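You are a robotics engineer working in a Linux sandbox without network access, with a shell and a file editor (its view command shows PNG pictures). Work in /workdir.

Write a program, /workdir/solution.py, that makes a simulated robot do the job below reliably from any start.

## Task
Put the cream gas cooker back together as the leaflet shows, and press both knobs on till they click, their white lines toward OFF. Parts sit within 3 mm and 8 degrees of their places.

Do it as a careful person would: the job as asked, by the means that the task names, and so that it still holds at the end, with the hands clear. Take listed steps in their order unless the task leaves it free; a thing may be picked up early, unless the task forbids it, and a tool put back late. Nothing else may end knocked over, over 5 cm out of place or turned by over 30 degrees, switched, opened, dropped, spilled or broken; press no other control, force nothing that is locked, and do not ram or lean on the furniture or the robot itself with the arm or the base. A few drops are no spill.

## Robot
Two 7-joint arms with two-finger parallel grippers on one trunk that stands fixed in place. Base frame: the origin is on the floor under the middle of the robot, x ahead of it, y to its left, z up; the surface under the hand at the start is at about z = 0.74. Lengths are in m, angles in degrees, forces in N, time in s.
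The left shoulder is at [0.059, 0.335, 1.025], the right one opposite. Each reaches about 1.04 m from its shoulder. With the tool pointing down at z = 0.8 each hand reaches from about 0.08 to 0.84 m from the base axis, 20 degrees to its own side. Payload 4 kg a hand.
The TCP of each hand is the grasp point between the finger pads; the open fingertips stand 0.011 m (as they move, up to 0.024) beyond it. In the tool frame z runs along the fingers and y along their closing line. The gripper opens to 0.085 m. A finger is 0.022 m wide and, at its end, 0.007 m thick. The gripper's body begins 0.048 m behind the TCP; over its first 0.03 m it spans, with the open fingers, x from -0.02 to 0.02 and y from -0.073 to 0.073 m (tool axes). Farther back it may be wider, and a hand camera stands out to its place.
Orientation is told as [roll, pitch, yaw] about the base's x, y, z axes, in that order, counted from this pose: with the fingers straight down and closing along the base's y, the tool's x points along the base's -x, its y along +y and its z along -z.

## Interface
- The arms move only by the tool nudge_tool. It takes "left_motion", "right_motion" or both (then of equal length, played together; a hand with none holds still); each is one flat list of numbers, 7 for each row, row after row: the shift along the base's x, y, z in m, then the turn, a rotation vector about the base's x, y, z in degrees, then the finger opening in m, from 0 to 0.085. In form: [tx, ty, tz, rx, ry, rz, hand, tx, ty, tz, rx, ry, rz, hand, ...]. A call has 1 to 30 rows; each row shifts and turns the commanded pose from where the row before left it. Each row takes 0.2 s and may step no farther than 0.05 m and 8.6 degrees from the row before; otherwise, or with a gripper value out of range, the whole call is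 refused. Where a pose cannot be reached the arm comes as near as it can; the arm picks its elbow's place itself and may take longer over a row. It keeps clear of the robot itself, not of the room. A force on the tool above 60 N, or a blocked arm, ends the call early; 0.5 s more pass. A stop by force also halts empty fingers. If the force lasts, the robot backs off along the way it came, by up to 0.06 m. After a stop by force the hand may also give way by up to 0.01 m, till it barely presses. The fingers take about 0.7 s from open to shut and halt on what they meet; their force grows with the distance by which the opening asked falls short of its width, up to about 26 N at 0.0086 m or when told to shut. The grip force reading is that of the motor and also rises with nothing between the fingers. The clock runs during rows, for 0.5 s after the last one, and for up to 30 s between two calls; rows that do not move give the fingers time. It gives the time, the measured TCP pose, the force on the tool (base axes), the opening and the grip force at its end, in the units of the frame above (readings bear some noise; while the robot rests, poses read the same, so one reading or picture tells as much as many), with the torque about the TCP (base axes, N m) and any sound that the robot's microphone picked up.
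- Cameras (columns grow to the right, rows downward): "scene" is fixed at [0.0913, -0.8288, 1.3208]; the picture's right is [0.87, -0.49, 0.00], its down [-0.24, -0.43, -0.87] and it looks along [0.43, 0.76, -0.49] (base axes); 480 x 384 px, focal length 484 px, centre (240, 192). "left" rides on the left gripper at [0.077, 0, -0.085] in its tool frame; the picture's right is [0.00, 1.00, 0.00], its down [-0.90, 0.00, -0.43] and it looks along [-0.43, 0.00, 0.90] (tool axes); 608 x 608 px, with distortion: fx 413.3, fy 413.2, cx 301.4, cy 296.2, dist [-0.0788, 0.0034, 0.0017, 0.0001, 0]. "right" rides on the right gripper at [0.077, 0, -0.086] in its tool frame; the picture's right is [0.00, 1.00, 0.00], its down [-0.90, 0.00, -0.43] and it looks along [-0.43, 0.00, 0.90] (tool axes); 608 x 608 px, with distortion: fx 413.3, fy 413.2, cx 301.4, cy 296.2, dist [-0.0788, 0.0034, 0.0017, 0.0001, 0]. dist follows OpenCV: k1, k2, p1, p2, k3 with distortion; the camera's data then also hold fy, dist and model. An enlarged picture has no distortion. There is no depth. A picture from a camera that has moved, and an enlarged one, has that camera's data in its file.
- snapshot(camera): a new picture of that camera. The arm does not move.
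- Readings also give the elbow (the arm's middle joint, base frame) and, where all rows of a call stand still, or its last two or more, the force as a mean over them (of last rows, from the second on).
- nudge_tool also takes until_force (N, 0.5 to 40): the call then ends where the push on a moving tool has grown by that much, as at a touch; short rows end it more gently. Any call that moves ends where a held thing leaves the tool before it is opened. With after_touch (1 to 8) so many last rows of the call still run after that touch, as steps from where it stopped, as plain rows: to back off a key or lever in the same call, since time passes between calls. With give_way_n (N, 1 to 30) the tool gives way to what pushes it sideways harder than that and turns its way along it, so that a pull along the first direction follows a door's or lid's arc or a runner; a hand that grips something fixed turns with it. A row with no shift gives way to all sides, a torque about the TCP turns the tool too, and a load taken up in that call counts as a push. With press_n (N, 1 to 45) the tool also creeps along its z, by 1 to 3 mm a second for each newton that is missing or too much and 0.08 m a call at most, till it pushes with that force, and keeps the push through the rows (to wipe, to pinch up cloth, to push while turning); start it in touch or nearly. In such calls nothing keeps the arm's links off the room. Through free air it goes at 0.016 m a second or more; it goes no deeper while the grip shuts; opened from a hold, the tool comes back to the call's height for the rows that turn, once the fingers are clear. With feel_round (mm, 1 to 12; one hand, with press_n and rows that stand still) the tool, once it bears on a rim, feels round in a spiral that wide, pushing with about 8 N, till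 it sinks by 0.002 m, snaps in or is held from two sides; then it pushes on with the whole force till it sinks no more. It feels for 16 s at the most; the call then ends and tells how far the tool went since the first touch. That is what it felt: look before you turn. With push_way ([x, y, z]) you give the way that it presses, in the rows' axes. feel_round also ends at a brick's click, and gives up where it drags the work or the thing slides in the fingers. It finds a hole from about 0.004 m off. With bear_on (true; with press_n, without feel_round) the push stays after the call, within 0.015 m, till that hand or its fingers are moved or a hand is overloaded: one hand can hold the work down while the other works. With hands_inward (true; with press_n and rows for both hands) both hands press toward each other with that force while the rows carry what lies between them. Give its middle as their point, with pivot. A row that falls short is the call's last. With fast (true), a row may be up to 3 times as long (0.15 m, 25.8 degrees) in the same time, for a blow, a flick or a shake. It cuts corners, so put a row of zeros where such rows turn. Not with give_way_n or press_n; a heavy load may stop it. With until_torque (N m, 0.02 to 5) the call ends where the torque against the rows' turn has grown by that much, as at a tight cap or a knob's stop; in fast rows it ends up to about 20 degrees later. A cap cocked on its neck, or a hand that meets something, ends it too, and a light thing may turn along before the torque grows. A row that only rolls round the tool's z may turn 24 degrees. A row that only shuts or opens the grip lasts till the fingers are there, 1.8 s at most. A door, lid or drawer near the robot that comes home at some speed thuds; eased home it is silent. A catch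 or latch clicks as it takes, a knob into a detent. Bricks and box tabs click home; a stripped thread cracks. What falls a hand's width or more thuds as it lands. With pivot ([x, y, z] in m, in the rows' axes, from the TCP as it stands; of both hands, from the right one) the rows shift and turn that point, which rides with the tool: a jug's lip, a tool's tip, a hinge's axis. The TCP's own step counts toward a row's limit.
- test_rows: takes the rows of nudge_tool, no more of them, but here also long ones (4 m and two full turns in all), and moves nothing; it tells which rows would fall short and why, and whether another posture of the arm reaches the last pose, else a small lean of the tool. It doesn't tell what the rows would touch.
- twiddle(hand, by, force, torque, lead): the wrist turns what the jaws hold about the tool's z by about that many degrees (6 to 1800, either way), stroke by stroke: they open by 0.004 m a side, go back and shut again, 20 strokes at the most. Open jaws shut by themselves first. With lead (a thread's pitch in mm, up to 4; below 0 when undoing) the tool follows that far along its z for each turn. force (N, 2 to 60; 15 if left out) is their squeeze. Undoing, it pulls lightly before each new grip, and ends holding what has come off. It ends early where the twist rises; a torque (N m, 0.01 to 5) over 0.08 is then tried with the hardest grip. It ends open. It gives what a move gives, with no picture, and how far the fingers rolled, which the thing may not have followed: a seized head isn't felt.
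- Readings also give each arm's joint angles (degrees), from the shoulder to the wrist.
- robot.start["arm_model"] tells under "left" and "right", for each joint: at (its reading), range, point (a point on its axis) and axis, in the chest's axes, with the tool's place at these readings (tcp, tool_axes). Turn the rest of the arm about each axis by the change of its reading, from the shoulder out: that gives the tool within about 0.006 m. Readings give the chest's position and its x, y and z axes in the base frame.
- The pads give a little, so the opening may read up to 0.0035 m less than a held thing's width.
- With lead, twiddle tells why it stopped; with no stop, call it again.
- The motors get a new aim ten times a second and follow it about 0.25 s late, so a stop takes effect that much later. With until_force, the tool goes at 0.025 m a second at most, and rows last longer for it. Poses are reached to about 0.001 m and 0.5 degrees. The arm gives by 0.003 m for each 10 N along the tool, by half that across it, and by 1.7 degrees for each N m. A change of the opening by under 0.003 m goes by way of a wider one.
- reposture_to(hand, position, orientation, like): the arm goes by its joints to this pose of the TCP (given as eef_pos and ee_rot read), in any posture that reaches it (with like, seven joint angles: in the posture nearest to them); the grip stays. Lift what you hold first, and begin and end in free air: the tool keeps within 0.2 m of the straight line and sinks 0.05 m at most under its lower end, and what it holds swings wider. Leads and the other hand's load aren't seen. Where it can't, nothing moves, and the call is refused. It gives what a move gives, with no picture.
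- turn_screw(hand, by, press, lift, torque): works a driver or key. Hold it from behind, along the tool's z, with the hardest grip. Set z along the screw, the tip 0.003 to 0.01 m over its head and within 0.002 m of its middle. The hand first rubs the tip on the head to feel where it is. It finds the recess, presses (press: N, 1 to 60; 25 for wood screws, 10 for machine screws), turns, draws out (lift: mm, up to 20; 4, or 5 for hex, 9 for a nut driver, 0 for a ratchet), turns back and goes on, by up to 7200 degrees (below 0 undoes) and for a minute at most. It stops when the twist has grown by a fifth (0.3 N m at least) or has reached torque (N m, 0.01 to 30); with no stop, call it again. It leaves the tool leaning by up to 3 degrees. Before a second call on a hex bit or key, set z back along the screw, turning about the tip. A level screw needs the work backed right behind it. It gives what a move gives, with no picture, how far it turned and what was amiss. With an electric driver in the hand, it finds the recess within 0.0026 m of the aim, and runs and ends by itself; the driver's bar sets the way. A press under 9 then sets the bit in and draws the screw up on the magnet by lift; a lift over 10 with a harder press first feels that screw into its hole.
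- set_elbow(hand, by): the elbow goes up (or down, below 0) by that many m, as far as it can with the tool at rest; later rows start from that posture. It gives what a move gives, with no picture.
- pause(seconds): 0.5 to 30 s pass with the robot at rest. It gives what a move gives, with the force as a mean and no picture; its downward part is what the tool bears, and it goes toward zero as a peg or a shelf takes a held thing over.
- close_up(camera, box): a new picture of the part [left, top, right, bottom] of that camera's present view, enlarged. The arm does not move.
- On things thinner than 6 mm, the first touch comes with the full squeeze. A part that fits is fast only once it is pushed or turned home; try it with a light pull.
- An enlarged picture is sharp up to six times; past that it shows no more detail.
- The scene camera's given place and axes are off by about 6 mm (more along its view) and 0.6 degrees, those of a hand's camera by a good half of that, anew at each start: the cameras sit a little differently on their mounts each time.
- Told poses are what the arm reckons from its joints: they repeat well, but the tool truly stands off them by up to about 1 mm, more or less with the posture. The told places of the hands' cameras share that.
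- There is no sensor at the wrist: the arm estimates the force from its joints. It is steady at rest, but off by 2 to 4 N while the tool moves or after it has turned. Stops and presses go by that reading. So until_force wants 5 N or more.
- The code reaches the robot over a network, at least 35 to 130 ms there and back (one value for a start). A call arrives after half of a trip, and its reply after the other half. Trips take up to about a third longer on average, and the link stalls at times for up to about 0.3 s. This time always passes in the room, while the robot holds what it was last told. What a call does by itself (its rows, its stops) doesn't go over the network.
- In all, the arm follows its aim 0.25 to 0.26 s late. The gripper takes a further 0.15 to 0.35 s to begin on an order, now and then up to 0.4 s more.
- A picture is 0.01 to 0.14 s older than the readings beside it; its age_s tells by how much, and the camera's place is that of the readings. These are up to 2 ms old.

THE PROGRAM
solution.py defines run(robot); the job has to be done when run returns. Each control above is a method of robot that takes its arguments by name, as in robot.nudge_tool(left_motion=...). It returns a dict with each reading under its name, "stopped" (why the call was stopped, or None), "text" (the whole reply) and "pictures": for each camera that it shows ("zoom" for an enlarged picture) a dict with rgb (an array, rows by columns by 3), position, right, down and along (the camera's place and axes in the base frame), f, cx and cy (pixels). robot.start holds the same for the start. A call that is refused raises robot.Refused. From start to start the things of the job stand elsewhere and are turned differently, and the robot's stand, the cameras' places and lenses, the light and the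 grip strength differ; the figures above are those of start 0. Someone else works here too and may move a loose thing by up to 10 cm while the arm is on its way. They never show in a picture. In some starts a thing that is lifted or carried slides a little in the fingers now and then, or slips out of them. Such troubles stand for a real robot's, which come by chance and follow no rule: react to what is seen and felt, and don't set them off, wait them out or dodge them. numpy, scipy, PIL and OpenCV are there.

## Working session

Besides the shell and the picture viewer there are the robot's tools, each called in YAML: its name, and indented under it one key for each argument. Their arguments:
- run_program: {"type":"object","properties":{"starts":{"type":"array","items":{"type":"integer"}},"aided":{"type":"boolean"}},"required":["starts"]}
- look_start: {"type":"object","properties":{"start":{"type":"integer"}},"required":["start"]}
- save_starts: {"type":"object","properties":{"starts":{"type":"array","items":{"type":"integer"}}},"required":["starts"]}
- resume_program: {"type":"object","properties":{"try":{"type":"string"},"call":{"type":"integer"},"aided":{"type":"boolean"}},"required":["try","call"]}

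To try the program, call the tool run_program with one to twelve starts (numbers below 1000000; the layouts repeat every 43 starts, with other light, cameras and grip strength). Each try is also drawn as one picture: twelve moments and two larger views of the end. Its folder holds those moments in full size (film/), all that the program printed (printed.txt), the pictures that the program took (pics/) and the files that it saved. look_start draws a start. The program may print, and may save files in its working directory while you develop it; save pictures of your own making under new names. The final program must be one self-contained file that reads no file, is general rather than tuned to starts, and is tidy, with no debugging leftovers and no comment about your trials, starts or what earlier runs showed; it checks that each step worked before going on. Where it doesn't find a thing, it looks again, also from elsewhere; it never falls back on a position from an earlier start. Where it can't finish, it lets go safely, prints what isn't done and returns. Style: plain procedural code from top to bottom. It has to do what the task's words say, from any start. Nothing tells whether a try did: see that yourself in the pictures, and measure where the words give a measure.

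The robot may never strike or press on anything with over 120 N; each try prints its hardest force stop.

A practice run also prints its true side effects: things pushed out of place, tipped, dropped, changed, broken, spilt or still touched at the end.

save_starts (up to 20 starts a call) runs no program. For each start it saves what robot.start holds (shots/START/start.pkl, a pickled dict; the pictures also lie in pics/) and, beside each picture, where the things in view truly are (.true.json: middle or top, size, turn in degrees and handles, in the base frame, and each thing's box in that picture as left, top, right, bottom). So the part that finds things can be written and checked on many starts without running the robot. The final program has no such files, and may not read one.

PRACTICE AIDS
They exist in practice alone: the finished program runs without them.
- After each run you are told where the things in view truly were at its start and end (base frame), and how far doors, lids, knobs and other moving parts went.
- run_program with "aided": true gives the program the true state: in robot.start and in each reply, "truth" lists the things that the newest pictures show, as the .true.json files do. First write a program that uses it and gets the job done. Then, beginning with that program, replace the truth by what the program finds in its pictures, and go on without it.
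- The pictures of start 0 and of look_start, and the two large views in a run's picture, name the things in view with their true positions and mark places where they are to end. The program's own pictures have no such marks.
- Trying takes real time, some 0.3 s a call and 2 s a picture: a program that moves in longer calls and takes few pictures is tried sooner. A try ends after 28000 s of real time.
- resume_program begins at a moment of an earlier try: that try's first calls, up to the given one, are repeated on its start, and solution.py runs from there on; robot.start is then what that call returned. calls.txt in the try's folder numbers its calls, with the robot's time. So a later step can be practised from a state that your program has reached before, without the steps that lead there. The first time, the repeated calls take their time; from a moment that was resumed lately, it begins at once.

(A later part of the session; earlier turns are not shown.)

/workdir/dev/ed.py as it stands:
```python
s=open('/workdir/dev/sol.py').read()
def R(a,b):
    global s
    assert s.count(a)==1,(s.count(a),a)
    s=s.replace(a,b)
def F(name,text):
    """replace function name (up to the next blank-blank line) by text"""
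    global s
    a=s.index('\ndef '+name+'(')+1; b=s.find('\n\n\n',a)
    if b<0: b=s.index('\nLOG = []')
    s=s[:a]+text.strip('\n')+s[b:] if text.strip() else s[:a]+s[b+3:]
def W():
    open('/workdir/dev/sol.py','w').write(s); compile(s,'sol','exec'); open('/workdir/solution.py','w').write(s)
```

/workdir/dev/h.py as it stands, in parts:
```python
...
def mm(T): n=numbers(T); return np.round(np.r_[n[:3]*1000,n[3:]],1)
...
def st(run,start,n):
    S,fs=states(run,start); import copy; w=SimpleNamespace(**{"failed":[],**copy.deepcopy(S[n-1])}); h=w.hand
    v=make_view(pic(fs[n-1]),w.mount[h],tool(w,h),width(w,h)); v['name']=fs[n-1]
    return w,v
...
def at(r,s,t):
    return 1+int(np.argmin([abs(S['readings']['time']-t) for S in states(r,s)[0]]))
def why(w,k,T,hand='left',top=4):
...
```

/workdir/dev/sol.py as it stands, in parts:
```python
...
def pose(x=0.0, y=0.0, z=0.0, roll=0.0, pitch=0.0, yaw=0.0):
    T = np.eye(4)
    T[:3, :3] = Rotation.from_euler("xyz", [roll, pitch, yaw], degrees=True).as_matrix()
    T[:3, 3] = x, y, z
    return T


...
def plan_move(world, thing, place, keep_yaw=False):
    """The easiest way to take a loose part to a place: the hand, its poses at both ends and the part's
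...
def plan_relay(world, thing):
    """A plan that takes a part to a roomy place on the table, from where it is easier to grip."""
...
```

```bash
cd /workdir/dev; sed -n 420,820p sol.py
```

```text
        k, i, j = np.unravel_index(scores.argmax(), scores.shape)
        found.append(pose(xs[i], ys[j], level, yaw=form["yaws"][k]))
        scores[:, max(i - 7, 0):i + 8, max(j - 7, 0):j + 8] = 0
    return found


def shades(view, T, rings):
    """The logarithm of red, green and blue along circles (r, z) round a part's axis, every 3 degrees."""
    points = np.stack([circle(r, z, 120) for r, z in rings]) * MM
    return np.log(6 + sample(view["rgb"], project(view, transform(T, points))))


def wrong_way_round(view, kind, T):
    """Whether a crown's ports or a cap's spigot show at the other end than the pose has them."""
    form, eye = SHAPES[kind], relative(T, view["pose"])[:3, 3]
    if "crown" in kind:
        facing = (circle(1, 0, 120) * unit(eye - circle(form["radius"], 0.01, 120))).sum(1)
        side = facing > max(0.18, 0.6 * facing.max())
        light = shades(view, T, [(form["radius"] / MM, z) for z in (15, 5)])[..., 0]
        upper, lower = abs(light - (np.roll(light, 2, 1) + np.roll(light, -2, 1)) / 2)
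        return side.sum() > 15 and (lower - upper)[side].mean() > 0.04
    if "cap" in kind and abs(unit(eye)[2]) > 0.5:
        light = shades(view, T, [(form["spigot"] / MM + r, 16 * (eye[2] > 0)) for r in range(-7, 4)])
        light = light[..., :2].reshape(11, 12, -1).mean(2)
        edge = abs(light[2:-2] - (light[:-4] + light[4:]) / 2).mean(1)
        return (edge[3:].max() > max(0.075, 3 * edge[0])) == (eye[2] > 0)
    return False


def turn_to_line(view, T):
    """A knob's pose turned so that its white line points along -x, or None if no line shows."""
    red = shades(view, T, [(r, 22.4) for r in (5, 7, 9, 11)])[..., 0].mean(0)
    white = red - np.maximum(np.roll(red, 9), np.roll(red, -9))
    if white.max() < 0.25 or unit(relative(T, view["pose"])[:3, 3])[2] < 0.3:
        return None
    near = white.argmax() + np.arange(-8, 9)
    weights = np.maximum(white[near % 120] - white.max() / 2, 0)
    return T @ pose(yaw=3 * np.average(near, weights=weights) + 180)


def best_fit(views, kind, guesses, freedom, hiders=(), reach=12, frame=None, enough=0.8):
    """The first fit that matches well enough, else the best. A knob's takes in its line.
    A fit that has the part the wrong way round counts for little."""
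    fits = []
    for guess in guesses:
        T, match, shown = fit(views, kind, guess, freedom, hiders, reach, frame)
        if kind == "knob" and match > 0.4:
            facing = [unit(relative(T, view["pose"])[:3, 3])[2] for view in views]
            turned = turn_to_line(views[np.argmax(facing)], T)
            if turned is not None:
                T, match, shown = fit(views, "knob and line", turned, np.r_[freedom[:5], 0.2], hiders, 5, frame)
            elif max(facing) > 0.5:
                match *= 0.3
        match *= 1 - 0.7 * np.mean([wrong_way_round(view, kind, T) for view in views])
        fits.append((T, match, shown))
        if match > enough:
            break
    return max(fits, key=lambda found: found[1])


# ---------------------------------------------------------------- reach and clearance

def mirrored(hand, poses):
    """The right arm is the mirror image of the left one, with the same joint readings."""
    mirror = np.diag([1, SIDE[hand], 1, 1])
    return mirror @ poses @ mirror


def postures(hand, poses):
    """Joint angles that reach hand poses with the elbow straight up, out of the way of walls."""
    poses = mirrored(hand, poses)
    x, y, z = (poses[:, :3, 3] + HAND * poses[:, :3, 2] - SHOULDER).T
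    elbow = np.arccos(np.clip((x * x + y * y + z * z - UPPER_ARM ** 2 - FOREARM ** 2) / (2 * UPPER_ARM * FOREARM), -1, 1))
    lean = np.arctan2(np.hypot(x, y), z) - np.arctan2(FOREARM * np.sin(elbow), UPPER_ARM + FOREARM * np.cos(elbow))
    heading = np.arctan2(y, x)
    forearm = Rotation.from_euler("ZY", np.c_[heading, lean + elbow])
    wrist = (forearm.inv() * Rotation.from_matrix(poses[:, :3, :3] * (1, -1, -1))).as_euler("ZYZ")
    return np.degrees(np.c_[-heading, lean, np.zeros(len(poses)), elbow, wrist])


def hand_poses(hand, joints):
    upper = Rotation.from_euler("ZYZ", joints[:, :3] * (-1, 1, 1), degrees=True)
    forearm = upper * Rotation.from_euler("Y", joints[:, 3:4], degrees=True)
    wrist = forearm * Rotation.from_euler("ZYZ", joints[:, 4:], degrees=True)
    poses = np.tile(np.eye(4), (len(joints), 1, 1))
    poses[:, :3, :3] = wrist.as_matrix() * (1, -1, -1)
    poses[:, :3, 3] = SHOULDER + upper.apply([0, 0, UPPER_ARM]) + forearm.apply([0, 0, FOREARM]) + wrist.apply([0, 0, HAND])
    return mirrored(hand, poses)


def after_descent(joints, height):
    """The postures in which straight descents end; the arm makes them with the least joint motion."""
    for _ in range(3):
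        poses = hand_poses("left", (joints[:, None] + np.eye(8, 7) * 0.001).reshape(-1, 7)).reshape(-1, 8, 16)
        per_height = np.linalg.pinv((poses[:, :7] - poses[:, 7:]) / 0.001, 1e-3)[:, 11]
        joints = joints - per_height * height / 3
    return joints


def slack(joints):
    """About how many degrees the arm has to spare in each posture."""
    _, _, _, elbow, twist, bend, roll = joints.T
    return np.min([0.7 * (elbow - 16), 142 - elbow, 130 - abs(twist), 114 - bend, bend - 10, 170 - abs(roll)], 0)


def hand_points(opening):
    return np.vstack([block_points(block, (3, 3, 4)) for block in hand_blocks(opening)])


def clearance(things, poses, points):
    """For each hand pose, how near its points come to the things and the table, up to 0.03 m."""
    points = np.einsum("nij,kj->nki", poses[:, :3, :3], points) + poses[:, None, :3, 3]
    gaps = np.minimum(5 * (points[..., 2] - TABLE), 0.03)
    for kind, T in things:
        near = (abs(points - T[:3, 3]) < SHAPES[kind]["radius"] + 0.04).all(-1)
        gaps[near] = np.minimum(gaps[near], distance(kind, T, points[near]))
    return gaps.min(1)


def overhang(world, hand, joints, points):
    """For each posture, how far hand or elbow stand out to the side of the table, where a wall may be."""
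    across = SIDE[hand] * relative(world.cooker, hand_poses(hand, joints))[:, 1]
    heading, lean = np.radians(joints[:, :2].T)
    elbow = SHOULDER[1] - UPPER_ARM * np.sin(heading) * np.sin(lean) - max(SIDE[hand] * world.cooker[1, 3], 0)
    return np.maximum(np.maximum((across[:, :3] @ points.T + across[:, 3:]).max(1), elbow + 0.085) - 0.485, 0)


def strain(world, hand, poses, points, things, least=0.002, descent=0.0):
    """A cost for each hand pose, reached from so far above; TOO_MUCH or more where it is out of reach
    or too near to something, the parked arm included."""
    costs, above = np.full(len(poses), 2.0 * TOO_MUCH), raised(poses, descent)
    spare = np.minimum(slack(postures(hand, poses)), slack(postures(hand, above)))
    good = (spare > 0) & (SIDE[hand] * (poses[:, 1, 3] + HAND * poses[:, 1, 2]) > 0.22 - PARKED[1])
    if good.any():
        joints = after_descent(postures(hand, above[good]), descent)
        gap = np.min([clearance(things, raised(poses[good], up), points) for up in {0, descent / 5, descent}], 0)
        costs[good] = (np.maximum(1 - np.minimum(spare[good], slack(joints)) / 15, 0) ** 2
                       + 3 * np.maximum(1 - gap / 0.013, 0) ** 2 + TOO_MUCH * (gap < least)
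                       + (overhang(world, hand, joints, points) / 0.007) ** 2)
    return costs


def obstacles(world, but=None):
    return [thing for thing in [("cooker", world.cooker)] + world.fixed + world.loose if thing is not but]


# ---------------------------------------------------------------- moving

def note(world, reply):
    world.readings.update(reply)
    world.heard += re.findall(r"snap|click|pop", " ".join(re.findall(r"heard: (.*)", reply["text"])))
    for line in reply["text"].split("\n"):  #DBG
        if re.search("heard|reach|stopped|back", line) and "as much as was asked" not in line: log(world, "  |", line[:200], *([mm(tool(world, world.busy))] if "left the" in line else []))  #DBG


def tool(world, hand):
    return pose(*world.readings[hand + "_eef_pos"], *world.readings[hand + "_ee_rot"])


def width(world, hand):
    return world.readings[hand + "_gripper_width"]


def holding(world, hand):
    return world.opening[hand] == 0 and width(world, hand) > 0.0015


def arrived(world, hand, goal):
    miss = abs(numbers(relative(goal, tool(world, hand))))
    return not world.readings["stopped"] and miss[:3].max() < 0.008 and miss[3:].max() < 3


def straight(world, hand, goal, step=0.02, **options):
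    """Take the hand along a straight line, so far in each row. Tells whether it got there."""
    start = tool(world, hand)
    shift = goal[:3, 3] - start[:3, 3]
    turn = Rotation.from_matrix(goal[:3, :3] @ start[:3, :3].T).as_rotvec(degrees=True)
    count = int(np.clip(np.ceil(max(np.linalg.norm(shift) / step, np.linalg.norm(turn) / 5)), 2, 30))
    row = [*(shift / count).tolist(), *(turn / count).tolist(), world.opening[hand]]
    note(world, world.robot.nudge_tool(**{hand + "_motion": row * count}, **options))
    return arrived(world, hand, goal)


def set_grip(world, hand, opening):
    world.opening[hand] = opening
    note(world, world.robot.nudge_tool(**{hand + "_motion": [0, 0, 0, 0, 0, 0, opening] * 2}))


def rise(world, hand, points):
    """Lift the hand till its points are above all that stands on the table or the cooker."""
    here = tool(world, hand)
    height = CARRY - transform(here, points)[:, 2].min()
    if height > 0.005:
        straight(world, hand, raised(here, height))


def route(world, hand, goal, points):
    """Stops on a free way to the goal, for an arm that goes from each to the next by its joints."""
    start, end = np.array(world.readings[hand + "_joint angles"]), postures(hand, goal[None])[0]
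    first, middle = tool(world, hand), hand_poses(hand, (start + end)[None] / 2)[0]
    ways = [[goal]]
    for back, up in [(0, 0.04), (0.1, 0.02), (0.2, 0.02), (0.1, 0.08)]:
        near, half, far = (pose(-min(back, max(T[0, 3] - 0.42, 0)), 0, up) @ T for T in (first, middle, goal))
        inward = pose(0, -SIDE[hand] * 0.08)
        ways += [[half, goal], [near, far, goal], [inward @ half, goal], [inward @ near, inward @ far, goal]]

    def cost(stops):
        corners = np.vstack([start, postures(hand, np.array(stops))])
        joints = np.vstack([np.linspace(a, b, int(abs(b - a).max() / 8) + 8)[1:] for a, b in zip(corners, corners[1:])])
        poses = hand_poses(hand, joints)
        return (len(poses) / 30 + max(5 - slack(corners[1:]).min(), 0) + overhang(world, hand, joints, points).max() / 0.005
                + (1 - clearance(obstacles(world), poses, points).min() / 0.03) ** 2 * 4)

    return min(ways, key=cost)


def swing_to(world, hand, goal, splits=2):
    """Take the arm to a pose by its joints; a way that it refuses is split in two."""
    target, joints = numbers(goal).tolist(), postures(hand, goal[None])
    try:
        note(world, world.robot.reposture_to(hand=hand, position=target[:3], orientation=target[3:], like=joints[0].tolist()))
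    except world.robot.Refused:
        log(world, "!! refused", __import__("sys").exc_info()[1], mm(goal))  #DBG
        middle = hand_poses(hand, (joints + world.readings[hand + "_joint angles"]) / 2)[0]
        return splits > 0 and all(swing_to(world, hand, stop, splits - 1) for stop in (middle, goal))
    log(world, "  at", hand, mm(goal), "J", np.int32(world.readings[hand + "_joint angles"]), *([] if arrived(world, hand, goal) else ["FAILED", mm(tool(world, hand))]))  #DBG
    return arrived(world, hand, goal)


def travel(world, hand, goal, opening, load=np.zeros((0, 3))):
    """Take the hand, with the points of its load, through free air. Tells whether it got there."""
    if world.busy not in (None, hand):
        park(world)
    world.busy = hand
    for _ in range(2):
        rise(world, hand, np.vstack([hand_points(width(world, hand)), load]))
        if opening != world.opening[hand]:
            set_grip(world, hand, opening)
        if len(load) and not holding(world, hand):
            return False
        stops = route(world, hand, goal, np.vstack([hand_points(width(world, hand)), load]))
        if all(swing_to(world, hand, stop) for stop in stops):
            return True
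    return False


def park(world):
    """Take the busy hand out of the way."""
    hand = world.busy
    travel(world, hand, mirrored(hand, pose(*PARKED)), world.opening[hand])
    world.busy = None


# ---------------------------------------------------------------- looking

def snapshot(world, hand):
    reply = world.robot.snapshot(camera=hand)
    note(world, reply)
    world.npic = getattr(world, "npic", 0) + 1  #DBG
    log(world, "  pic", world.npic, hand, width(world, hand))  #DBG
    dump(world, hand)  #DBG
    return make_view(reply["pictures"][hand], world.mount[hand], tool(world, hand), width(world, hand))


def look_at(world, target, span, slant, yaw, hand=None):
    """A list with a view of a point from about that far, that slanted and with the hand about that
    far turned outward; it is empty if the hand can't get there."""
    hand = hand or ("left" if target[1] > world.cooker[1, 3] else "right")
    options = list(itertools.product((span, span - 0.06), range(0, 51, 10), range(0, 360, 15)))
    sight = np.array([np.sin(np.radians(12)), 0, -np.cos(np.radians(12))])
    poses = np.array([pose(*target, 0, 12 - s, SIDE[hand] * y) @ pose(*(-CAMERA - d * sight)) for d, s, y in options])
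    cost = np.array([(span - d) / 0.1 + abs(s - slant) / 20 + abs(wrap(y - yaw)) / 45 for d, s, y in options])
    cost += strain(world, hand, poses, hand_points(0.085), obstacles(world), 0.025)
    cost[poses[:, 2, 3] < CARRY + 0.01] = TOO_MUCH
    if cost.min() < TOO_MUCH and travel(world, hand, poses[cost.argmin()], 0.085):
        return [snapshot(world, hand)]
    return []


def fit_cooker(view, guess):
    guesses = [guess @ pose(*shift) for shift in np.vstack([np.zeros(3), np.eye(3), -np.eye(3)]) * 0.014]
    return best_fit([view], "cooker", guesses, ROUGH, reach=36, enough=0.65)


def find_cooker(world):
    """Find the cooker in the first pictures, or else in pictures from other places."""
    views = [make_view(world.robot.start["pictures"][hand], np.eye(4), tool(world, hand), 0.085) for hand in SIDE]
    for hand, x in [(None, None)] + list(itertools.product(SIDE, (0.4, 0.55))):
        if hand and travel(world, hand, pose(x, SIDE[hand] * 0.1, 1.08, yaw=SIDE[hand] * 20), 0.085):
            views = [snapshot(world, hand)]
        for guess in candidates(views, SHAPES["cooker"], HOB, 3):
            T, match, shown = max((fit_cooker(view, guess) for view in views), key=lambda found: found[1] * found[2])
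            if match > 0.5 and shown > 0.4:
                world.cooker = pose(*T[:2, 3], HOB, yaw=numbers(T)[5])
                return True
    return False


def calibrate(world, hand, views):
    """Work out how the hand's camera sits, from views of the cooker. Tells whether they agree."""
    marks, seen = grid([-0.113, -0.068, 0, 0.068], [-0.15, -0.083, 0, 0.083, 0.15], [0.008]), []
    for view in views:
        T, match, shown = fit_cooker(view, world.cooker)
        log(world, "  cooker", mm(T), round(match, 2), round(shown, 2))  #DBG
        pixels = project(view, transform(T, marks))
        free = sample(view["free"], pixels) > 0
        if match > 0.5 and shown > 0.5:
            seen.append((view, marks[free], pixels[free]))
    if len(seen) < 3:
        return False

    def misses(x):
        cooker = pose(x[6], x[7], HOB, yaw=x[8])
        rows = [project(dict(view, pose=view["told"] @ offset(x)), transform(cooker, points)) - pixels
                for view, points, pixels in seen]
        return np.r_[np.vstack(rows).ravel(), x[:3] / 0.004, x[3:6] / 0.006]

    result = least_squares(misses, np.r_[np.zeros(6), numbers(world.cooker)[[0, 1, 5]]], loss="soft_l1", x_scale="jac")
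    log(world, "CAL", hand, np.round(result.x[:3] * 1000, 1), np.round(np.degrees(result.x[3:6]), 2), np.round(result.x[6:], 4), result.fun.std().round(2))  #DBG
    world.mount[hand] = offset(result.x)
    world.cooker = pose(*result.x[6:8], HOB, yaw=result.x[8])
    for view in views:
        view["pose"] = view["told"] @ world.mount[hand]
    return np.median(abs(result.fun)) < 1


def study_cooker(world):
    """Look at the cooker from several sides with each hand, calibrate, and find the leaflet behind it."""
    all_views, places = [], []
    for hand, side in SIDE.items():
        views = []
        for x, y, span, slant, yaw in [(-0.03, 0, 0.27, 0, 170), (-0.03, 0.03, 0.32, 10, 90), (0.05, 0.05, 0.36, 40, 0),
                                       (-0.03, 0, 0.3, 20, 30), (-0.03, 0, 0.25, 10, 135), (-0.03, 0, 0.25, 10, 60)]:
            views += look_at(world, transform(world.cooker, (x, side * y, 0)), span, slant, yaw, hand)
            if len(views) >= 3 and calibrate(world, hand, views):
                break
        else:
            return False
        all_views += views
        places.append(numbers(world.cooker))
    world.cooker = pose(*np.mean(places, 0))
    world.fixed = [("leaflet", T) for T in candidates(all_views, SHAPES["leaflet"], TABLE, 1, world.cooker[0, 3] + 0.11)]
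    log(world, "LEAFLET", [mm(relative(world.cooker, T @ pose(0.0965))) for _, T in world.fixed])  #DBG
    return True


def looks_like(view, kind, T):
    """Whether the colour at a pose is that of the part, and not that of another."""
    form = SHAPES[kind]
    inside, outside = (project(view, transform(T, form[side])) for side in ("inside", "outside"))
    inside, outside = (pixels[sample(view["free"], pixels) > 0.5] for pixels in (inside, outside))
    if min(len(inside), len(outside)) < 8:
        return False
    own, brass, green = (np.median(sample(view[colour], inside)) for colour in (form["colour"], "brass", "green"))
    return (own > np.percentile(sample(view[form["colour"]], outside), 35) + 0.2
            and (form["colour"] != "dark" or (brass < 0.3 and green < 0.7)))


def locate(world, view, kind, guess):
    """Fit a loose part whose height and tilt are known. Gives its pose and how well it matches:
    0 if it is not there, None if the view can't tell."""
    hiders = [thing for thing in obstacles(world) if np.linalg.norm(thing[1][:3, 3] - guess[:3, 3]) > 0.015]
    T, match, shown = best_fit([view], kind, [pose(d, d) @ guess for d in (0, 0.003, -0.003)], FLAT, hiders)
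    if match < 0.62 and shown > 0.75 and kind.endswith(("crown", "cap")):
        T, match, shown = best_fit([view], kind, [T, guess @ turned_over(kind)], FLAT, hiders)
    if shown < (0.55 if SHAPES[kind]["radius"] > 0.05 else 0.75) or unit(view["pose"][:3, 3] - T[:3, 3])[2] < 0.7:
        return guess, None
    if match > 0.45: log(world, "    loc", kind, mm(T), round(match, 2), round(shown, 2), looks_like(view, kind, T))  #DBG
    if not looks_like(view, kind, T):
        return guess, 0
    if match > 0.62:
        return T, match
    return guess, None if match > 0.35 and apart(T, guess) < 0.004 else 0


def take_stock(world, view):
    """Bring the list of loose parts up to date with what a view shows."""
    old = world.loose  #DBG
    found = [(kind, *locate(world, view, kind, T)) for kind, T in world.loose]
    found = [part for part in found if part[2] != 0]
    world.loose = [(kind, T) for kind, T, _ in found]
    for kind in dict(world.steps):
        for guess in candidates([view], SHAPES[kind], TABLE, 4):
            if all(apart(guess, T) > 0.015 for _, T, match in found if match and match > 0.8):
                T, match = locate(world, view, kind, guess)
                found += [(kind, T, match)] if match else []
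    world.loose = []
    for kind, T, _ in sorted(found, key=lambda part: -(part[2] or 0)):
        if all(apart(T, other) > 0.02 for _, other in world.loose):
            world.loose.append((kind, T))
    for tag, A, B in (("  GONE", old, world.loose), ("  NEW", world.loose, old)):  #DBG
        for k, T in A:  #DBG
            if not any(k == k2 and apart(T, T2) < 0.004 for k2, T2 in B): log(world, tag, k, mm(T))  #DBG


def lying_ways(kind):
    """The poses in which a part may come to lie on a point of a surface."""
    if SHAPES[kind]["radius"] > 0.05:
        return [pose(roll=roll, pitch=pitch) for roll, pitch in [(0, 0), (15, 0), (-15, 0), (0, 15), (0, -15)]]
    return [pose(), turned_over(kind)] + [pose(yaw=yaw) @ on_its_side(kind) for yaw in range(0, 360, 45)]
```

```bash
cd /workdir/dev; sed -n 820,1200p sol.py
```

```text
def hover_gap(world, kind, T):
    """How far a part at T would float above what is under it; below 0 if it would be sunk in."""
    points = transform(T, SHAPES[kind]["edges"][:, 0])
    return min([points[:, 2].min() - TABLE] + [distance(*thing, points).min() for thing in obstacles(world)])


def fit_any_way(world, views, kind, spots, reach):
    """The best fit of a part with its middle near one of the spots, whichever way up it lies."""
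    fits = []
    for spot, way in itertools.product(spots, lying_ways(kind)):
        T, match, shown = best_fit(views, kind, [spot @ pose(*-middle_of(kind, way)) @ way],
                                   FREE, obstacles(world), reach, spot)
        match *= min(2 * shown, 1) * any(looks_like(view, kind, T) for view in views)
        doubt = abs(hover_gap(world, kind, T)) * 5 * len(views) ** 2 + tilt(T) / 5000
        fits.append((match - doubt, T, match))
    return max(fits, key=lambda found: found[0])[1:]


def find_stray(world, view, kind):
    """Look in a view for a part that lies tipped over or on the cooker, and measure it from two sides."""
    form, eye = SHAPES[kind], view["pose"][:3, 3]
    if form["radius"] < 0.05:
        size = form["radius"] / MM
        form = dict(form, inside=np.vstack([circle(size * 0.3, 10), circle(size * 0.75, 10)]) * MM,
                    outside=circle(size + 7, 10) * MM)
    known = [project(view, middle_of(other, T)) for other, T in world.fixed + world.loose
             if other.split()[-1] == kind.split()[-1]]
    spots = [raised(T, SHAPES[kind]["height"] / 2 + 0.004) for level in (TABLE, HOB, HOB + 0.035)
             for T in candidates([view], form, level, 3)]
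    spots = [T for T in spots if all(np.linalg.norm(project(view, T[:3, 3]) - pixel) > 15 for pixel in known)
             and unit(eye - T[:3, 3])[2] > 0.7]
    if not spots:
        return
    T, match = fit_any_way(world, [view], kind, spots, 14)
    log(world, "  stray?", kind, mm(T), round(match, 2), len(spots))  #DBG
    views = []
    for needed, yaw in ((0.62, 45), (0.5, 180)):
        if match < needed or abs(hover_gap(world, kind, T)) > 0.035:
            return
        views += look_at(world, middle_of(kind, T), 0.24 + SHAPES[kind]["radius"], 30, yaw)
        T, match = fit_any_way(world, [view] + views, kind, [pose(*middle_of(kind, T), yaw=numbers(T)[5])], 20)
        log(world, "!! stray", kind, mm(T), round(tilt(T)), round(match, 2), round(hover_gap(world, kind, T) * 1000, 1))  #DBG
    if match > 0.55 and abs(hover_gap(world, kind, T)) < 0.004:
        world.loose.append((kind, T))


def forget(world, thing):
    world.loose = [other for other in world.loose if other is not thing]


def missing(world):
    needed, known = [kind for kind, _ in world.steps], [kind for kind, _ in world.loose]
    return [kind for kind in dict(world.steps) if needed.count(kind) > known.count(kind)]


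def search(world, kind=None):
    """Look over the table till every loose part is found. With a kind of part, look for that one
    however it lies, beginning where a part was last."""
    spots = [(x, side * y) for group in SEARCH_SPOTS for side in (-1, 1) for x, y in group]
    targets = list(transform(world.cooker, [(x, y, TABLE - HOB) for x, y in spots]))
    if kind:
        last = np.r_[world.last[:2, 3], TABLE]
        targets = [last] + sorted(targets, key=lambda target: np.linalg.norm(target - last))
    for target in targets:
        if not missing(world) or (kind and kind not in missing(world)):
            break
        log(world, "SEARCH", missing(world))  #DBG
        for view in look_at(world, target, 0.41, 0, 90):
            take_stock(world, view)
            if kind in missing(world):
                find_stray(world, view, kind)


# ---------------------------------------------------------------- grasping

def wide(kind):
    """The opening with which the fingers go round a part."""
    return SHAPES[kind]["width"] + 0.018


def grasps(kind, leans):
    """Hand poses in a part's frame, each with a cost for how far the hand leans and how shallow it grips."""
    form = SHAPES[kind]
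    if kind == "drip ring":
        holds = [(0, pose(0, side * 0.0542, form["tips"], roll=-side * 10)) for side in (1, -1)]
    elif kind == "pan support":
        holds = [(0, pose(0.033, 0, form["tips"]))]
    else:
        holds = [(0, pose(z=form["tips"]))]
        holds += [(2 + abs(x) / 9, pose(x * MM, 0, form["height"] - 0.007)) for x in (0, -4.5, 4.5)]
    for (cost, hold), lean in itertools.product(holds, leans):
        slant = np.sin(np.radians(lean))
        tips = pose(-0.008 * slant * (form["width"] > 0.01), 0, 0.011 * abs(slant), pitch=lean)
        if not cost or abs(lean) < 25:
            yield cost + abs(lean) / 30, hold @ tips @ pose(z=fingertip(form["width"]))


def spins(kind):
    return np.array([pose(yaw=yaw) for yaw in range(0, 360, 90 if kind == "pan support" else 10)])


def levelled(T):
    """A round part's pose, turned about its own axis so that its y axis is level."""
    return T @ pose(yaw=np.degrees(np.arctan2(-T[2, 1], -T[2, 0])))


def ways_to_move(kind, T):
    """Costs, grasps, and the poses in which they lay a part down. A part that is upside down goes on
    its side, a cap so far that it tips upright. One on its side is stood up, or else turned round."""
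    form = SHAPES[kind]
    if tilt(T) < 35 or form["radius"] > 0.05:
        return [(cost, grasp, pose()) for cost, grasp in grasps(kind, (0, -5, 5, -12, 12, -22, 22, -32, 32))]
    slanted, rest = grasps(kind, (-22, -30, -38, -45, -52, -58)), on_its_side(kind, 76 if "cap" in kind else 90)
    if tilt(T) > 125:
        return [(cost, turned_over(kind) @ grasp, rest) for cost, grasp in slanted]
    from_above = pose(0.008, 0, form["height"] / 2, pitch=-90) @ pose(z=fingertip(form["width"]))
    return ([(cost, grasp, pose()) for cost, grasp in slanted]
            + [(5 + abs(lean) / 30, from_above @ pose(pitch=lean, yaw=yaw), rest)
               for lean in (0, -15, 15) for yaw in (0, 180, 90, 270)])


def plan_move(world, thing, place, keep_yaw=False):
    """The easiest way to take a loose part to a place: the hand, its poses at both ends and the part's
    new pose; None if there is none. A part is laid on its side so that it can be stood up next."""
    kind, T = thing
    things, points = obstacles(world, thing), hand_points(wide(kind))
    points = np.vstack([points, points[points[:, 2] < 0.02] + (0, 0, 0.006)])
    starts = (levelled(T) if tilt(T) > 35 and kind != "pan support" else T) @ spins(kind)

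    def costs(hand, poses):
        return (strain(world, hand, poses, points, things, descent=max(CARRY + 0.025 - poses[0, 2, 3], 0.07))
                + abs(postures(hand, poses)[:, 6] - 90) / 900 + 0.3 * (0.5 - SIDE[hand] * poses[0, 1, 3])
                + 4 * abs(poses[:, 2, 1]) * (kind != "drip ring"))

    least, plan = TOO_MUCH, None
    for (cost, grasp, rest), hand in itertools.product(ways_to_move(kind, T), SIDE):
        if cost < least:
            ends = place @ spins(kind) @ rest
            take, give = costs(hand, starts @ grasp), costs(hand, ends @ grasp)
            for failed in world.failed:
                take += 3 * (np.linalg.norm((starts @ grasp - failed) * (1, 1, 1, 100), axis=(1, 2)) < 0.8)
            if tilt(rest) > 85:
                give += costs(hand, ends @ next(grasps(kind, [-45]))[1])
            i, j = [(take + give).argmin()] * 2 if keep_yaw else (take.argmin(), give.argmin())
            if cost + take[i] + give[j] < least:
                least, plan = cost + take[i] + give[j], (hand, starts[i] @ grasp, ends[j] @ grasp, ends[j])
    log(world, "PLAN", kind, mm(thing[1]), round(least, 2), place[2, 3] > 0.75, *([plan[0], mm(plan[1]), mm(plan[2])] if plan else []))  #DBG
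    return plan


def plan_relay(world, thing):
    """A plan that takes a part to a roomy place on the table, from where it is easier to grip."""
    spots = transform(world.cooker, grid(np.arange(-0.16, 0.15, 0.04), np.arange(-0.36, 0.37, 0.04), [TABLE - HOB]))
    room = np.min([distance(kind, T, spots) if kind in ("cooker", "leaflet") else
                   np.linalg.norm(spots - T[:3, 3], axis=1) - SHAPES[kind]["radius"]
                   for kind, T in obstacles(world, thing)], 0) - SHAPES[thing[0]]["radius"]
    merit = np.minimum(room, 0.08) - 0.1 * abs(spots[:, 0] - 0.52) - 0.05 * np.linalg.norm(spots - thing[1][:3, 3], axis=1)
    plans = (plan_move(world, thing, pose(*spots[i])) for i in np.argsort(-merit)[:8] if room[i] > 0.005)
    return next(filter(None, plans), None)


def pick(world, hand, thing, goal):
    """Go to a loose part, make sure that it is still there, and grip it. Gives its pose in the hand."""
    kind = thing[0]
    if not travel(world, hand, raised(goal, max(CARRY + 0.025 - goal[2, 3], 0.07)), wide(kind)):
        return None
    for height, step in ((0.045, 0.005), (0.012, 0.005)):
        take_stock(world, snapshot(world, hand))
        same = [other for other in world.loose if other[0] == kind and apart(other[1], thing[1]) < 0.006
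                and tilt(relative(thing[1], other[1])) < 20]
        if not same:
            return None
        goal = follow_part(kind, thing[1], same[0][1]) @ goal
        thing = same[0]
        if strain(world, hand, goal[None], hand_points(wide(kind)), obstacles(world, thing), 0.0005)[0] >= TOO_MUCH:
            log(world, "!! tight")  #DBG
            return None
        if not straight(world, hand, raised(goal, height), step, until_force=8):
            log(world, "!! stopped on the way down", mm(tool(world, hand)))  #DBG
            return None
    straight(world, hand, goal, 0.003, until_force=7)
    if tool(world, hand)[2, 3] > goal[2, 3] + 0.004:
        log(world, "!! stopped at the end", mm(tool(world, hand)))  #DBG
        return None
    set_grip(world, hand, 0)
    log(world, "  GRIP", kind, mm(relative(goal, tool(world, hand))), width(world, hand), world.readings[hand + "_gripper_force"], world.readings[hand + "_contact_force"])  #DBG
    by_ends = abs(relative(thing[1], goal)[2, 1]) > 0.7
    if abs(width(world, hand) - SHAPES[kind]["height" if by_ends else "width"]) > 0.0042:
        log(world, "!! wrong width")  #DBG
        set_grip(world, hand, wide(kind))
        return None
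    forget(world, thing)
    return relative(tool(world, hand), thing[1])


def follow_part(kind, old, new):
    """The least motion that takes a part from one pose to another, given its symmetry."""
    turn = relative(new, old)
    yaw = np.degrees(np.arctan2(turn[1, 0] - turn[0, 1], turn[0, 0] + turn[1, 1]))
    if kind == "pan support":
        yaw = 90 * round(yaw / 90)
    return new @ pose(yaw=yaw) @ np.linalg.inv(old)


# ---------------------------------------------------------------- fitting the parts

def load_points(kind, held):
    return transform(held, SHAPES[kind]["edges"][::5, 0])


def carry(world, hand, kind, held, goal):
    """Carry the held part to above where the hand's goal puts it. Tells whether it got there."""
    load = load_points(kind, held)
    if DROP: drop_test(world, hand, kind, held, goal, load)  #DBG
    return travel(world, hand, raised(goal, CARRY - transform(goal, load)[:, 2].min()), 0, load) and holding(world, hand)


def see_in_hand(world, view, kind, held):
    """Where the part now is in the hand; it may have slid or swung between the fingers."""
    grip = pose(*transform(view["hand"], (0, 0, 0.008 - fingertip(SHAPES[kind]["width"]))), yaw=numbers(view["hand"])[5])
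    guesses = [grip @ pose(x * MM, 0, z * MM, *swing) @ relative(grip, view["hand"] @ held)
               for swing in [(0, 0), (-5, 0), (5, 0), (0, -7), (0, 7), (0, -17), (0, 17)]
               for x, z in [(0, 0), (0, -5), (4, -1), (-4, -1)]]
    T, match, shown = best_fit([view], kind, guesses, IN_HAND, reach=16, frame=grip)
    log(world, "  HELD", kind, mm(relative(grip, T @ np.linalg.inv(view["hand"] @ held) @ grip)), round(match, 2), round(shown, 2))  #DBG
    return relative(view["hand"], T) if match > 0.45 else held


def lower(world, hand, goal):
    """Lower the held part gently till it bears. Gives how far above the goal the hand came to rest."""
    world.heard.clear()
    if straight(world, hand, raised(goal, 0.016), 0.005, until_force=8):
        if straight(world, hand, raised(goal, 0.004), 0.002, until_force=8):
            straight(world, hand, raised(goal, -0.002), 0.001, until_force=7)
    log(world, "  DOWN", mm(pose(*(numbers(tool(world, hand)) - numbers(goal)))), world.readings[hand + "_contact_force"], bool(world.readings["stopped"]), world.heard)  #DBG
    return tool(world, hand)[2, 3] - goal[2, 3]


def clicked(world):
    return bool(world.heard) and world.heard[-1] != "pop"


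def press_knob(world, hand):
    """Push the knob on a little at a time till it clicks."""
    for _ in range(4):
        if not clicked(world) and world.readings[hand + "_contact_force"][2] < 12:
            straight(world, hand, raised(tool(world, hand), -0.0015), 0.001)
            log(world, "  PRESS", mm(tool(world, hand)), world.readings[hand + "_contact_force"], world.heard)  #DBG
    return clicked(world)


def seat_in_view(world, view, seat, hiders):
    """A seat's pose, measured anew from what a view shows of the cooker."""
    cooker, match, shown = fit([view], "cooker", world.cooker, NEAR, world.fixed + hiders, 6, world.cooker @ seat)
    log(world, "  HOB", mm(relative(world.cooker @ seat, cooker @ seat)), round(match, 2), round(shown, 2))  #DBG
    x, y, _, _, _, yaw = numbers((cooker if match > 0.5 else world.cooker) @ seat)
    return pose(x, y, HOB + seat[2, 3], yaw=yaw)


def insert(world, hand, kind, gripped, seat, goal):
    """Carry the held part over its seat, line it up by eye and set it in. Tells whether it went in,
    and where it is in the hand."""
    held = gripped
    for x, y in [(0, 0), (0, 0), (2, 0), (-2, 0), (0, 2), (0, -2)]:
        for _ in range(3):
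            if not carry(world, hand, kind, held, goal):
                return False, held
            view, before = snapshot(world, hand), goal
            held = see_in_hand(world, view, kind, gripped)
            place = seat_in_view(world, view, seat, [(kind, view["hand"] @ held)]) @ pose(x * MM, y * MM)
            goal = place @ np.linalg.inv(held) if kind == "knob" else follow_part(kind, goal @ held, place) @ goal
            if abs(numbers(relative(before, goal))[3:]).max() < 6:
                break
        if slack(postures(hand, goal[None]))[0] < -2:
            break
        height = lower(world, hand, goal)
        if height < 0.0025 and holding(world, hand) and (kind != "knob" or press_knob(world, hand)):
            return True, held
    return False, held


def set_down(world, hand, kind, held, place, goal):
    """Put the held part on the table and let go."""
    if holding(world, hand) and carry(world, hand, kind, held, goal):
        held = see_in_hand(world, snapshot(world, hand), kind, held)
        lower(world, hand, follow_part(kind, goal @ held, place) @ goal)
    elif holding(world, hand):
        straight(world, hand, raised(tool(world, hand), TABLE - CARRY), 0.004, until_force=6)
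    world.last = tool(world, hand) @ held
    set_grip(world, hand, wide(kind))


def in_place(kind, T, place):
    """Whether a part at T sits at its place."""
    _, _, height, _, _, yaw = numbers(relative(place, T))
    turn = {"knob": yaw, "pan support": wrap(yaw, 90)}.get(kind, 0)
    return apart(T, place) < 0.003 and height < 0.003 and tilt(T) < 5 and abs(turn) < 5.5


def seated(world, view, kind, seat):
    """Whether a view shows a part in its seat."""
    place = seat_in_view(world, view, seat, [(kind, world.cooker @ seat)])
    hiders = [thing for thing in obstacles(world) if thing[0] != kind or apart(thing[1], place) > 0.01]
    T, match, shown = best_fit([view], kind, [place], FLAT * (1, 1, 40, 1, 1, 1), hiders, 6)
    log(world, "  SEATED?", kind, mm(relative(place, T)), round(match, 2), round(shown, 2))  #DBG
    return match > 0.55 and in_place(kind, T, place)


def fit_part(world, kind, seat):
    """One go at bringing a part to its seat. Tells whether it sits there."""
    if kind in missing(world):
        search(world, kind)
    things = [thing for thing in world.loose if thing[0] == kind]
    if not things:
        return False
    thing = max(things, key=lambda thing: (thing[1][2, 3] > HOB - 0.01, thing[1][1, 3] * seat[1, 3]))
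    if in_place(kind, thing[1], world.cooker @ seat) and (kind != "knob" or clicked(world)):
        forget(world, thing)
        return True
    direct = tilt(thing[1]) < 35 and plan_move(world, thing, world.cooker @ seat, kind == "knob")
    plan = direct or plan_relay(world, thing)
    world.last = thing[1]
    if not plan:
        forget(world, thing)
        return False
    hand, take, give, place = plan
    held = pick(world, hand, thing, take)
    if held is None:
        world.failed.append(take)
        return False
    if not direct:
        set_down(world, hand, kind, held, place, give)
        return False
    done, held = insert(world, hand, kind, held, seat, give)
    if not done:
        set_down(world, hand, kind, held, thing[1], take)
        return False
    world.last = place
    set_grip(world, hand, wide(kind))
    straight(world, hand, raised(tool(world, hand), 0.08), 0.015)
    return seated(world, snapshot(world, hand), kind, seat) and (kind != "knob" or clicked(world))


def run(robot):
    world = SimpleNamespace(robot=robot, readings=dict(robot.start), heard=[], busy="right", last=pose(0.5),
                            opening=dict.fromkeys(SIDE, 0.085), mount=dict.fromkeys(SIDE, np.eye(4)),
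                            cooker=pose(0.6, 0, HOB), fixed=[], loose=[], failed=[], steps=list(STEPS))
    if find_cooker(world) and study_cooker(world):
        search(world)
        for kind, seat in STEPS:
            if not any(fit_part(world, kind, seat) for _ in range(12)):
                break
            world.fixed.append((kind, world.cooker @ seat))
            world.steps.pop(0)
    park(world)
    if world.steps:
        print("Not done:", ", ".join(("left " if seat[1, 3] > 0 else "right ") + kind for kind, seat in world.steps))
LOG = []  #DBG
def mm(T): n = numbers(T); return "[" + " ".join("%.1f" % v for v in np.r_[n[:3] * 1000, n[3:]]) + "]"  #DBG
def log(world, *a): open("log.txt", "a").write("%6.1f " % world.readings["time"] + " ".join(map(str, a)) + "\n")  #DBG
def dump(world, hand):  #DBG
    import pickle; pickle.dump({**{k: v for k, v in vars(world).items() if k not in ("robot", "readings")}, "hand": hand, "readings": {k: v for k, v in world.readings.items() if k != "pictures"}}, open("states.pkl", "ab"))  #DBG
DROP = {}  #DBG
def drop_test(world, hand, kind, held, goal, load):  #DBG
    rng = world.__dict__.setdefault("rng", np.random.default_rng(int(world.cooker[0, 3] * 1e7))); done = world.__dict__.setdefault("dropped", [])  #DBG
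    if len(world.steps) in done: return  #DBG
    done.append(len(world.steps))  #DBG
    if rng.random() > DROP.get(kind.split()[-1], 0): return  #DBG
    rise(world, hand, load); share = rng.choice(DROP["where"]); share = rng.random() if share == 0.5 else share  #DBG
    end = postures(hand, raised(goal, CARRY - transform(goal, load)[:, 2].min())[None])[0]  #DBG
    if share: travel(world, hand, hand_poses(hand, (np.array(world.readings[hand + "_joint angles"]) * (1 - share) + end * share)[None])[0], 0, load)  #DBG
    d = rng.normal(0, 0.004, 2).tolist(); r = rng.normal(0, 1.2, 3).tolist()  #DBG
    world.robot.nudge_tool(**{hand + "_motion": [*d, 0, *r, wide(kind)] * 4}); set_grip(world, hand, 0); log(world, "!! DROPPED", kind, round(share, 2), mm(tool(world, hand) @ held))  #DBG
```

```bash
cd /workdir/dev; ls -t | head; cat t8.py 2>/dev/null | head -40; ls /workdir/runs | tail -30; nproc
```

```text
t8.py
h.py
sol.py
t.png
t11.py
D.pkl
t10.py
drop.py
t9.py
t7.py
from h import *
w,v=st(17,19,78); w.loose=[]; why(w,'knob',pose(.6911,.054,.74,yaw=62.7)); print()
w,v=st(17,18,at(17,18,441.2)); w.loose=[]; why(w,'knob',pose(.4289,.1879,.7615,179.9,2)); print()
why(w,'knob',pose(.4925,.3168,.7572,-100.2,-2.9,-59.6),top=7)
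008_start0
009_start0
010_start0
011_start0
012_start0
013_start1
013_start2
013_start3
013_start4
013_start5
013_start6
014_start0
015_start2
015_start3
015_start4
015_start7
016_start10
016_start11
016_start12
016_start13
016_start14
016_start4
016_start8
016_start9
017_start15
017_start16
017_start17
017_start18
017_start19
017_start20
2
```

```bash
cd /workdir/dev; python3 -c "
from ed import *
W()"; cat > t8.py <<'E'
from h import *
w,v=st(17,19,78); w.loose=[('knob',pose(.6911,.054,.74,yaw=62.7))]; print(mm(w.cooker)); t=time.time()
p=plan_move(w,w.loose[0],w.cooker@w.steps[0][1],True); print(time.time()-t); p=plan_relay(w,w.loose[0]); print(time.time()-t, p and mm(p[3]))
w,v=st(17,18,at(17,18,441.2)); w.loose=[('knob',pose(.4289,.1879,.7615,179.9,2))]; print(mm(w.cooker)); t=time.time();p=plan_relay(w,w.loose[0]); print(time.time()-t, p and mm(p[3]))
why(w,'knob',w.loose.pop()[1])
E
python3 t8.py
```

```text
[590.   49.  795.    0.    0.   -0.1]
PLAN knob [691.1 54.0 740.0 0.0 -0.0 62.7] 10 True
4.368006467819214
PLAN knob [691.1 54.0 740.0 0.0 -0.0 62.7] 4.31 False left [695.6 54.2 778.6 0.0 -0.0 2.7] [510.7 333.7 778.6 0.0 -0.0 90.0]
7.196138858795166 [510.7 329.2 740.    0.   -0.   90. ]
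[539.3   0.5 795.    0.   -0.    0.1]
PLAN knob [428.9 187.9 761.5 179.9 2.0 0.0] 10 False
PLAN knob [428.9 187.9 761.5 179.9 2.0 0.0] 10 False
PLAN knob [428.9 187.9 761.5 179.9 2.0 0.0] 10 False
PLAN knob [428.9 187.9 761.5 179.9 2.0 0.0] 10 False
PLAN knob [428.9 187.9 761.5 179.9 2.0 0.0] 10 False
PLAN knob [428.9 187.9 761.5 179.9 2.0 0.0] 10 False
PLAN knob [428.9 187.9 761.5 179.9 2.0 0.0] 10 False
PLAN knob [428.9 187.9 761.5 179.9 2.0 0.0] 10 False
8.156495332717896 None
    0.73 [ -2.2 -22.  -86.3] [19.33 26.98 15.63  3.6   3.6   0.    1.57]
    1.0 [ -2.3 -30.  -86. ] [20.85 25.21 19.58  3.58  3.58  0.    1.58]
    1.27 [ -2.5 -38.  -85.6] [21.13 24.03 19.84  3.8   3.8   0.    1.5 ]
    2.73 [ -2.2 -22.  -86.3] [20.55 27.05 17.55  3.62  3.62  0.    1.56]
```

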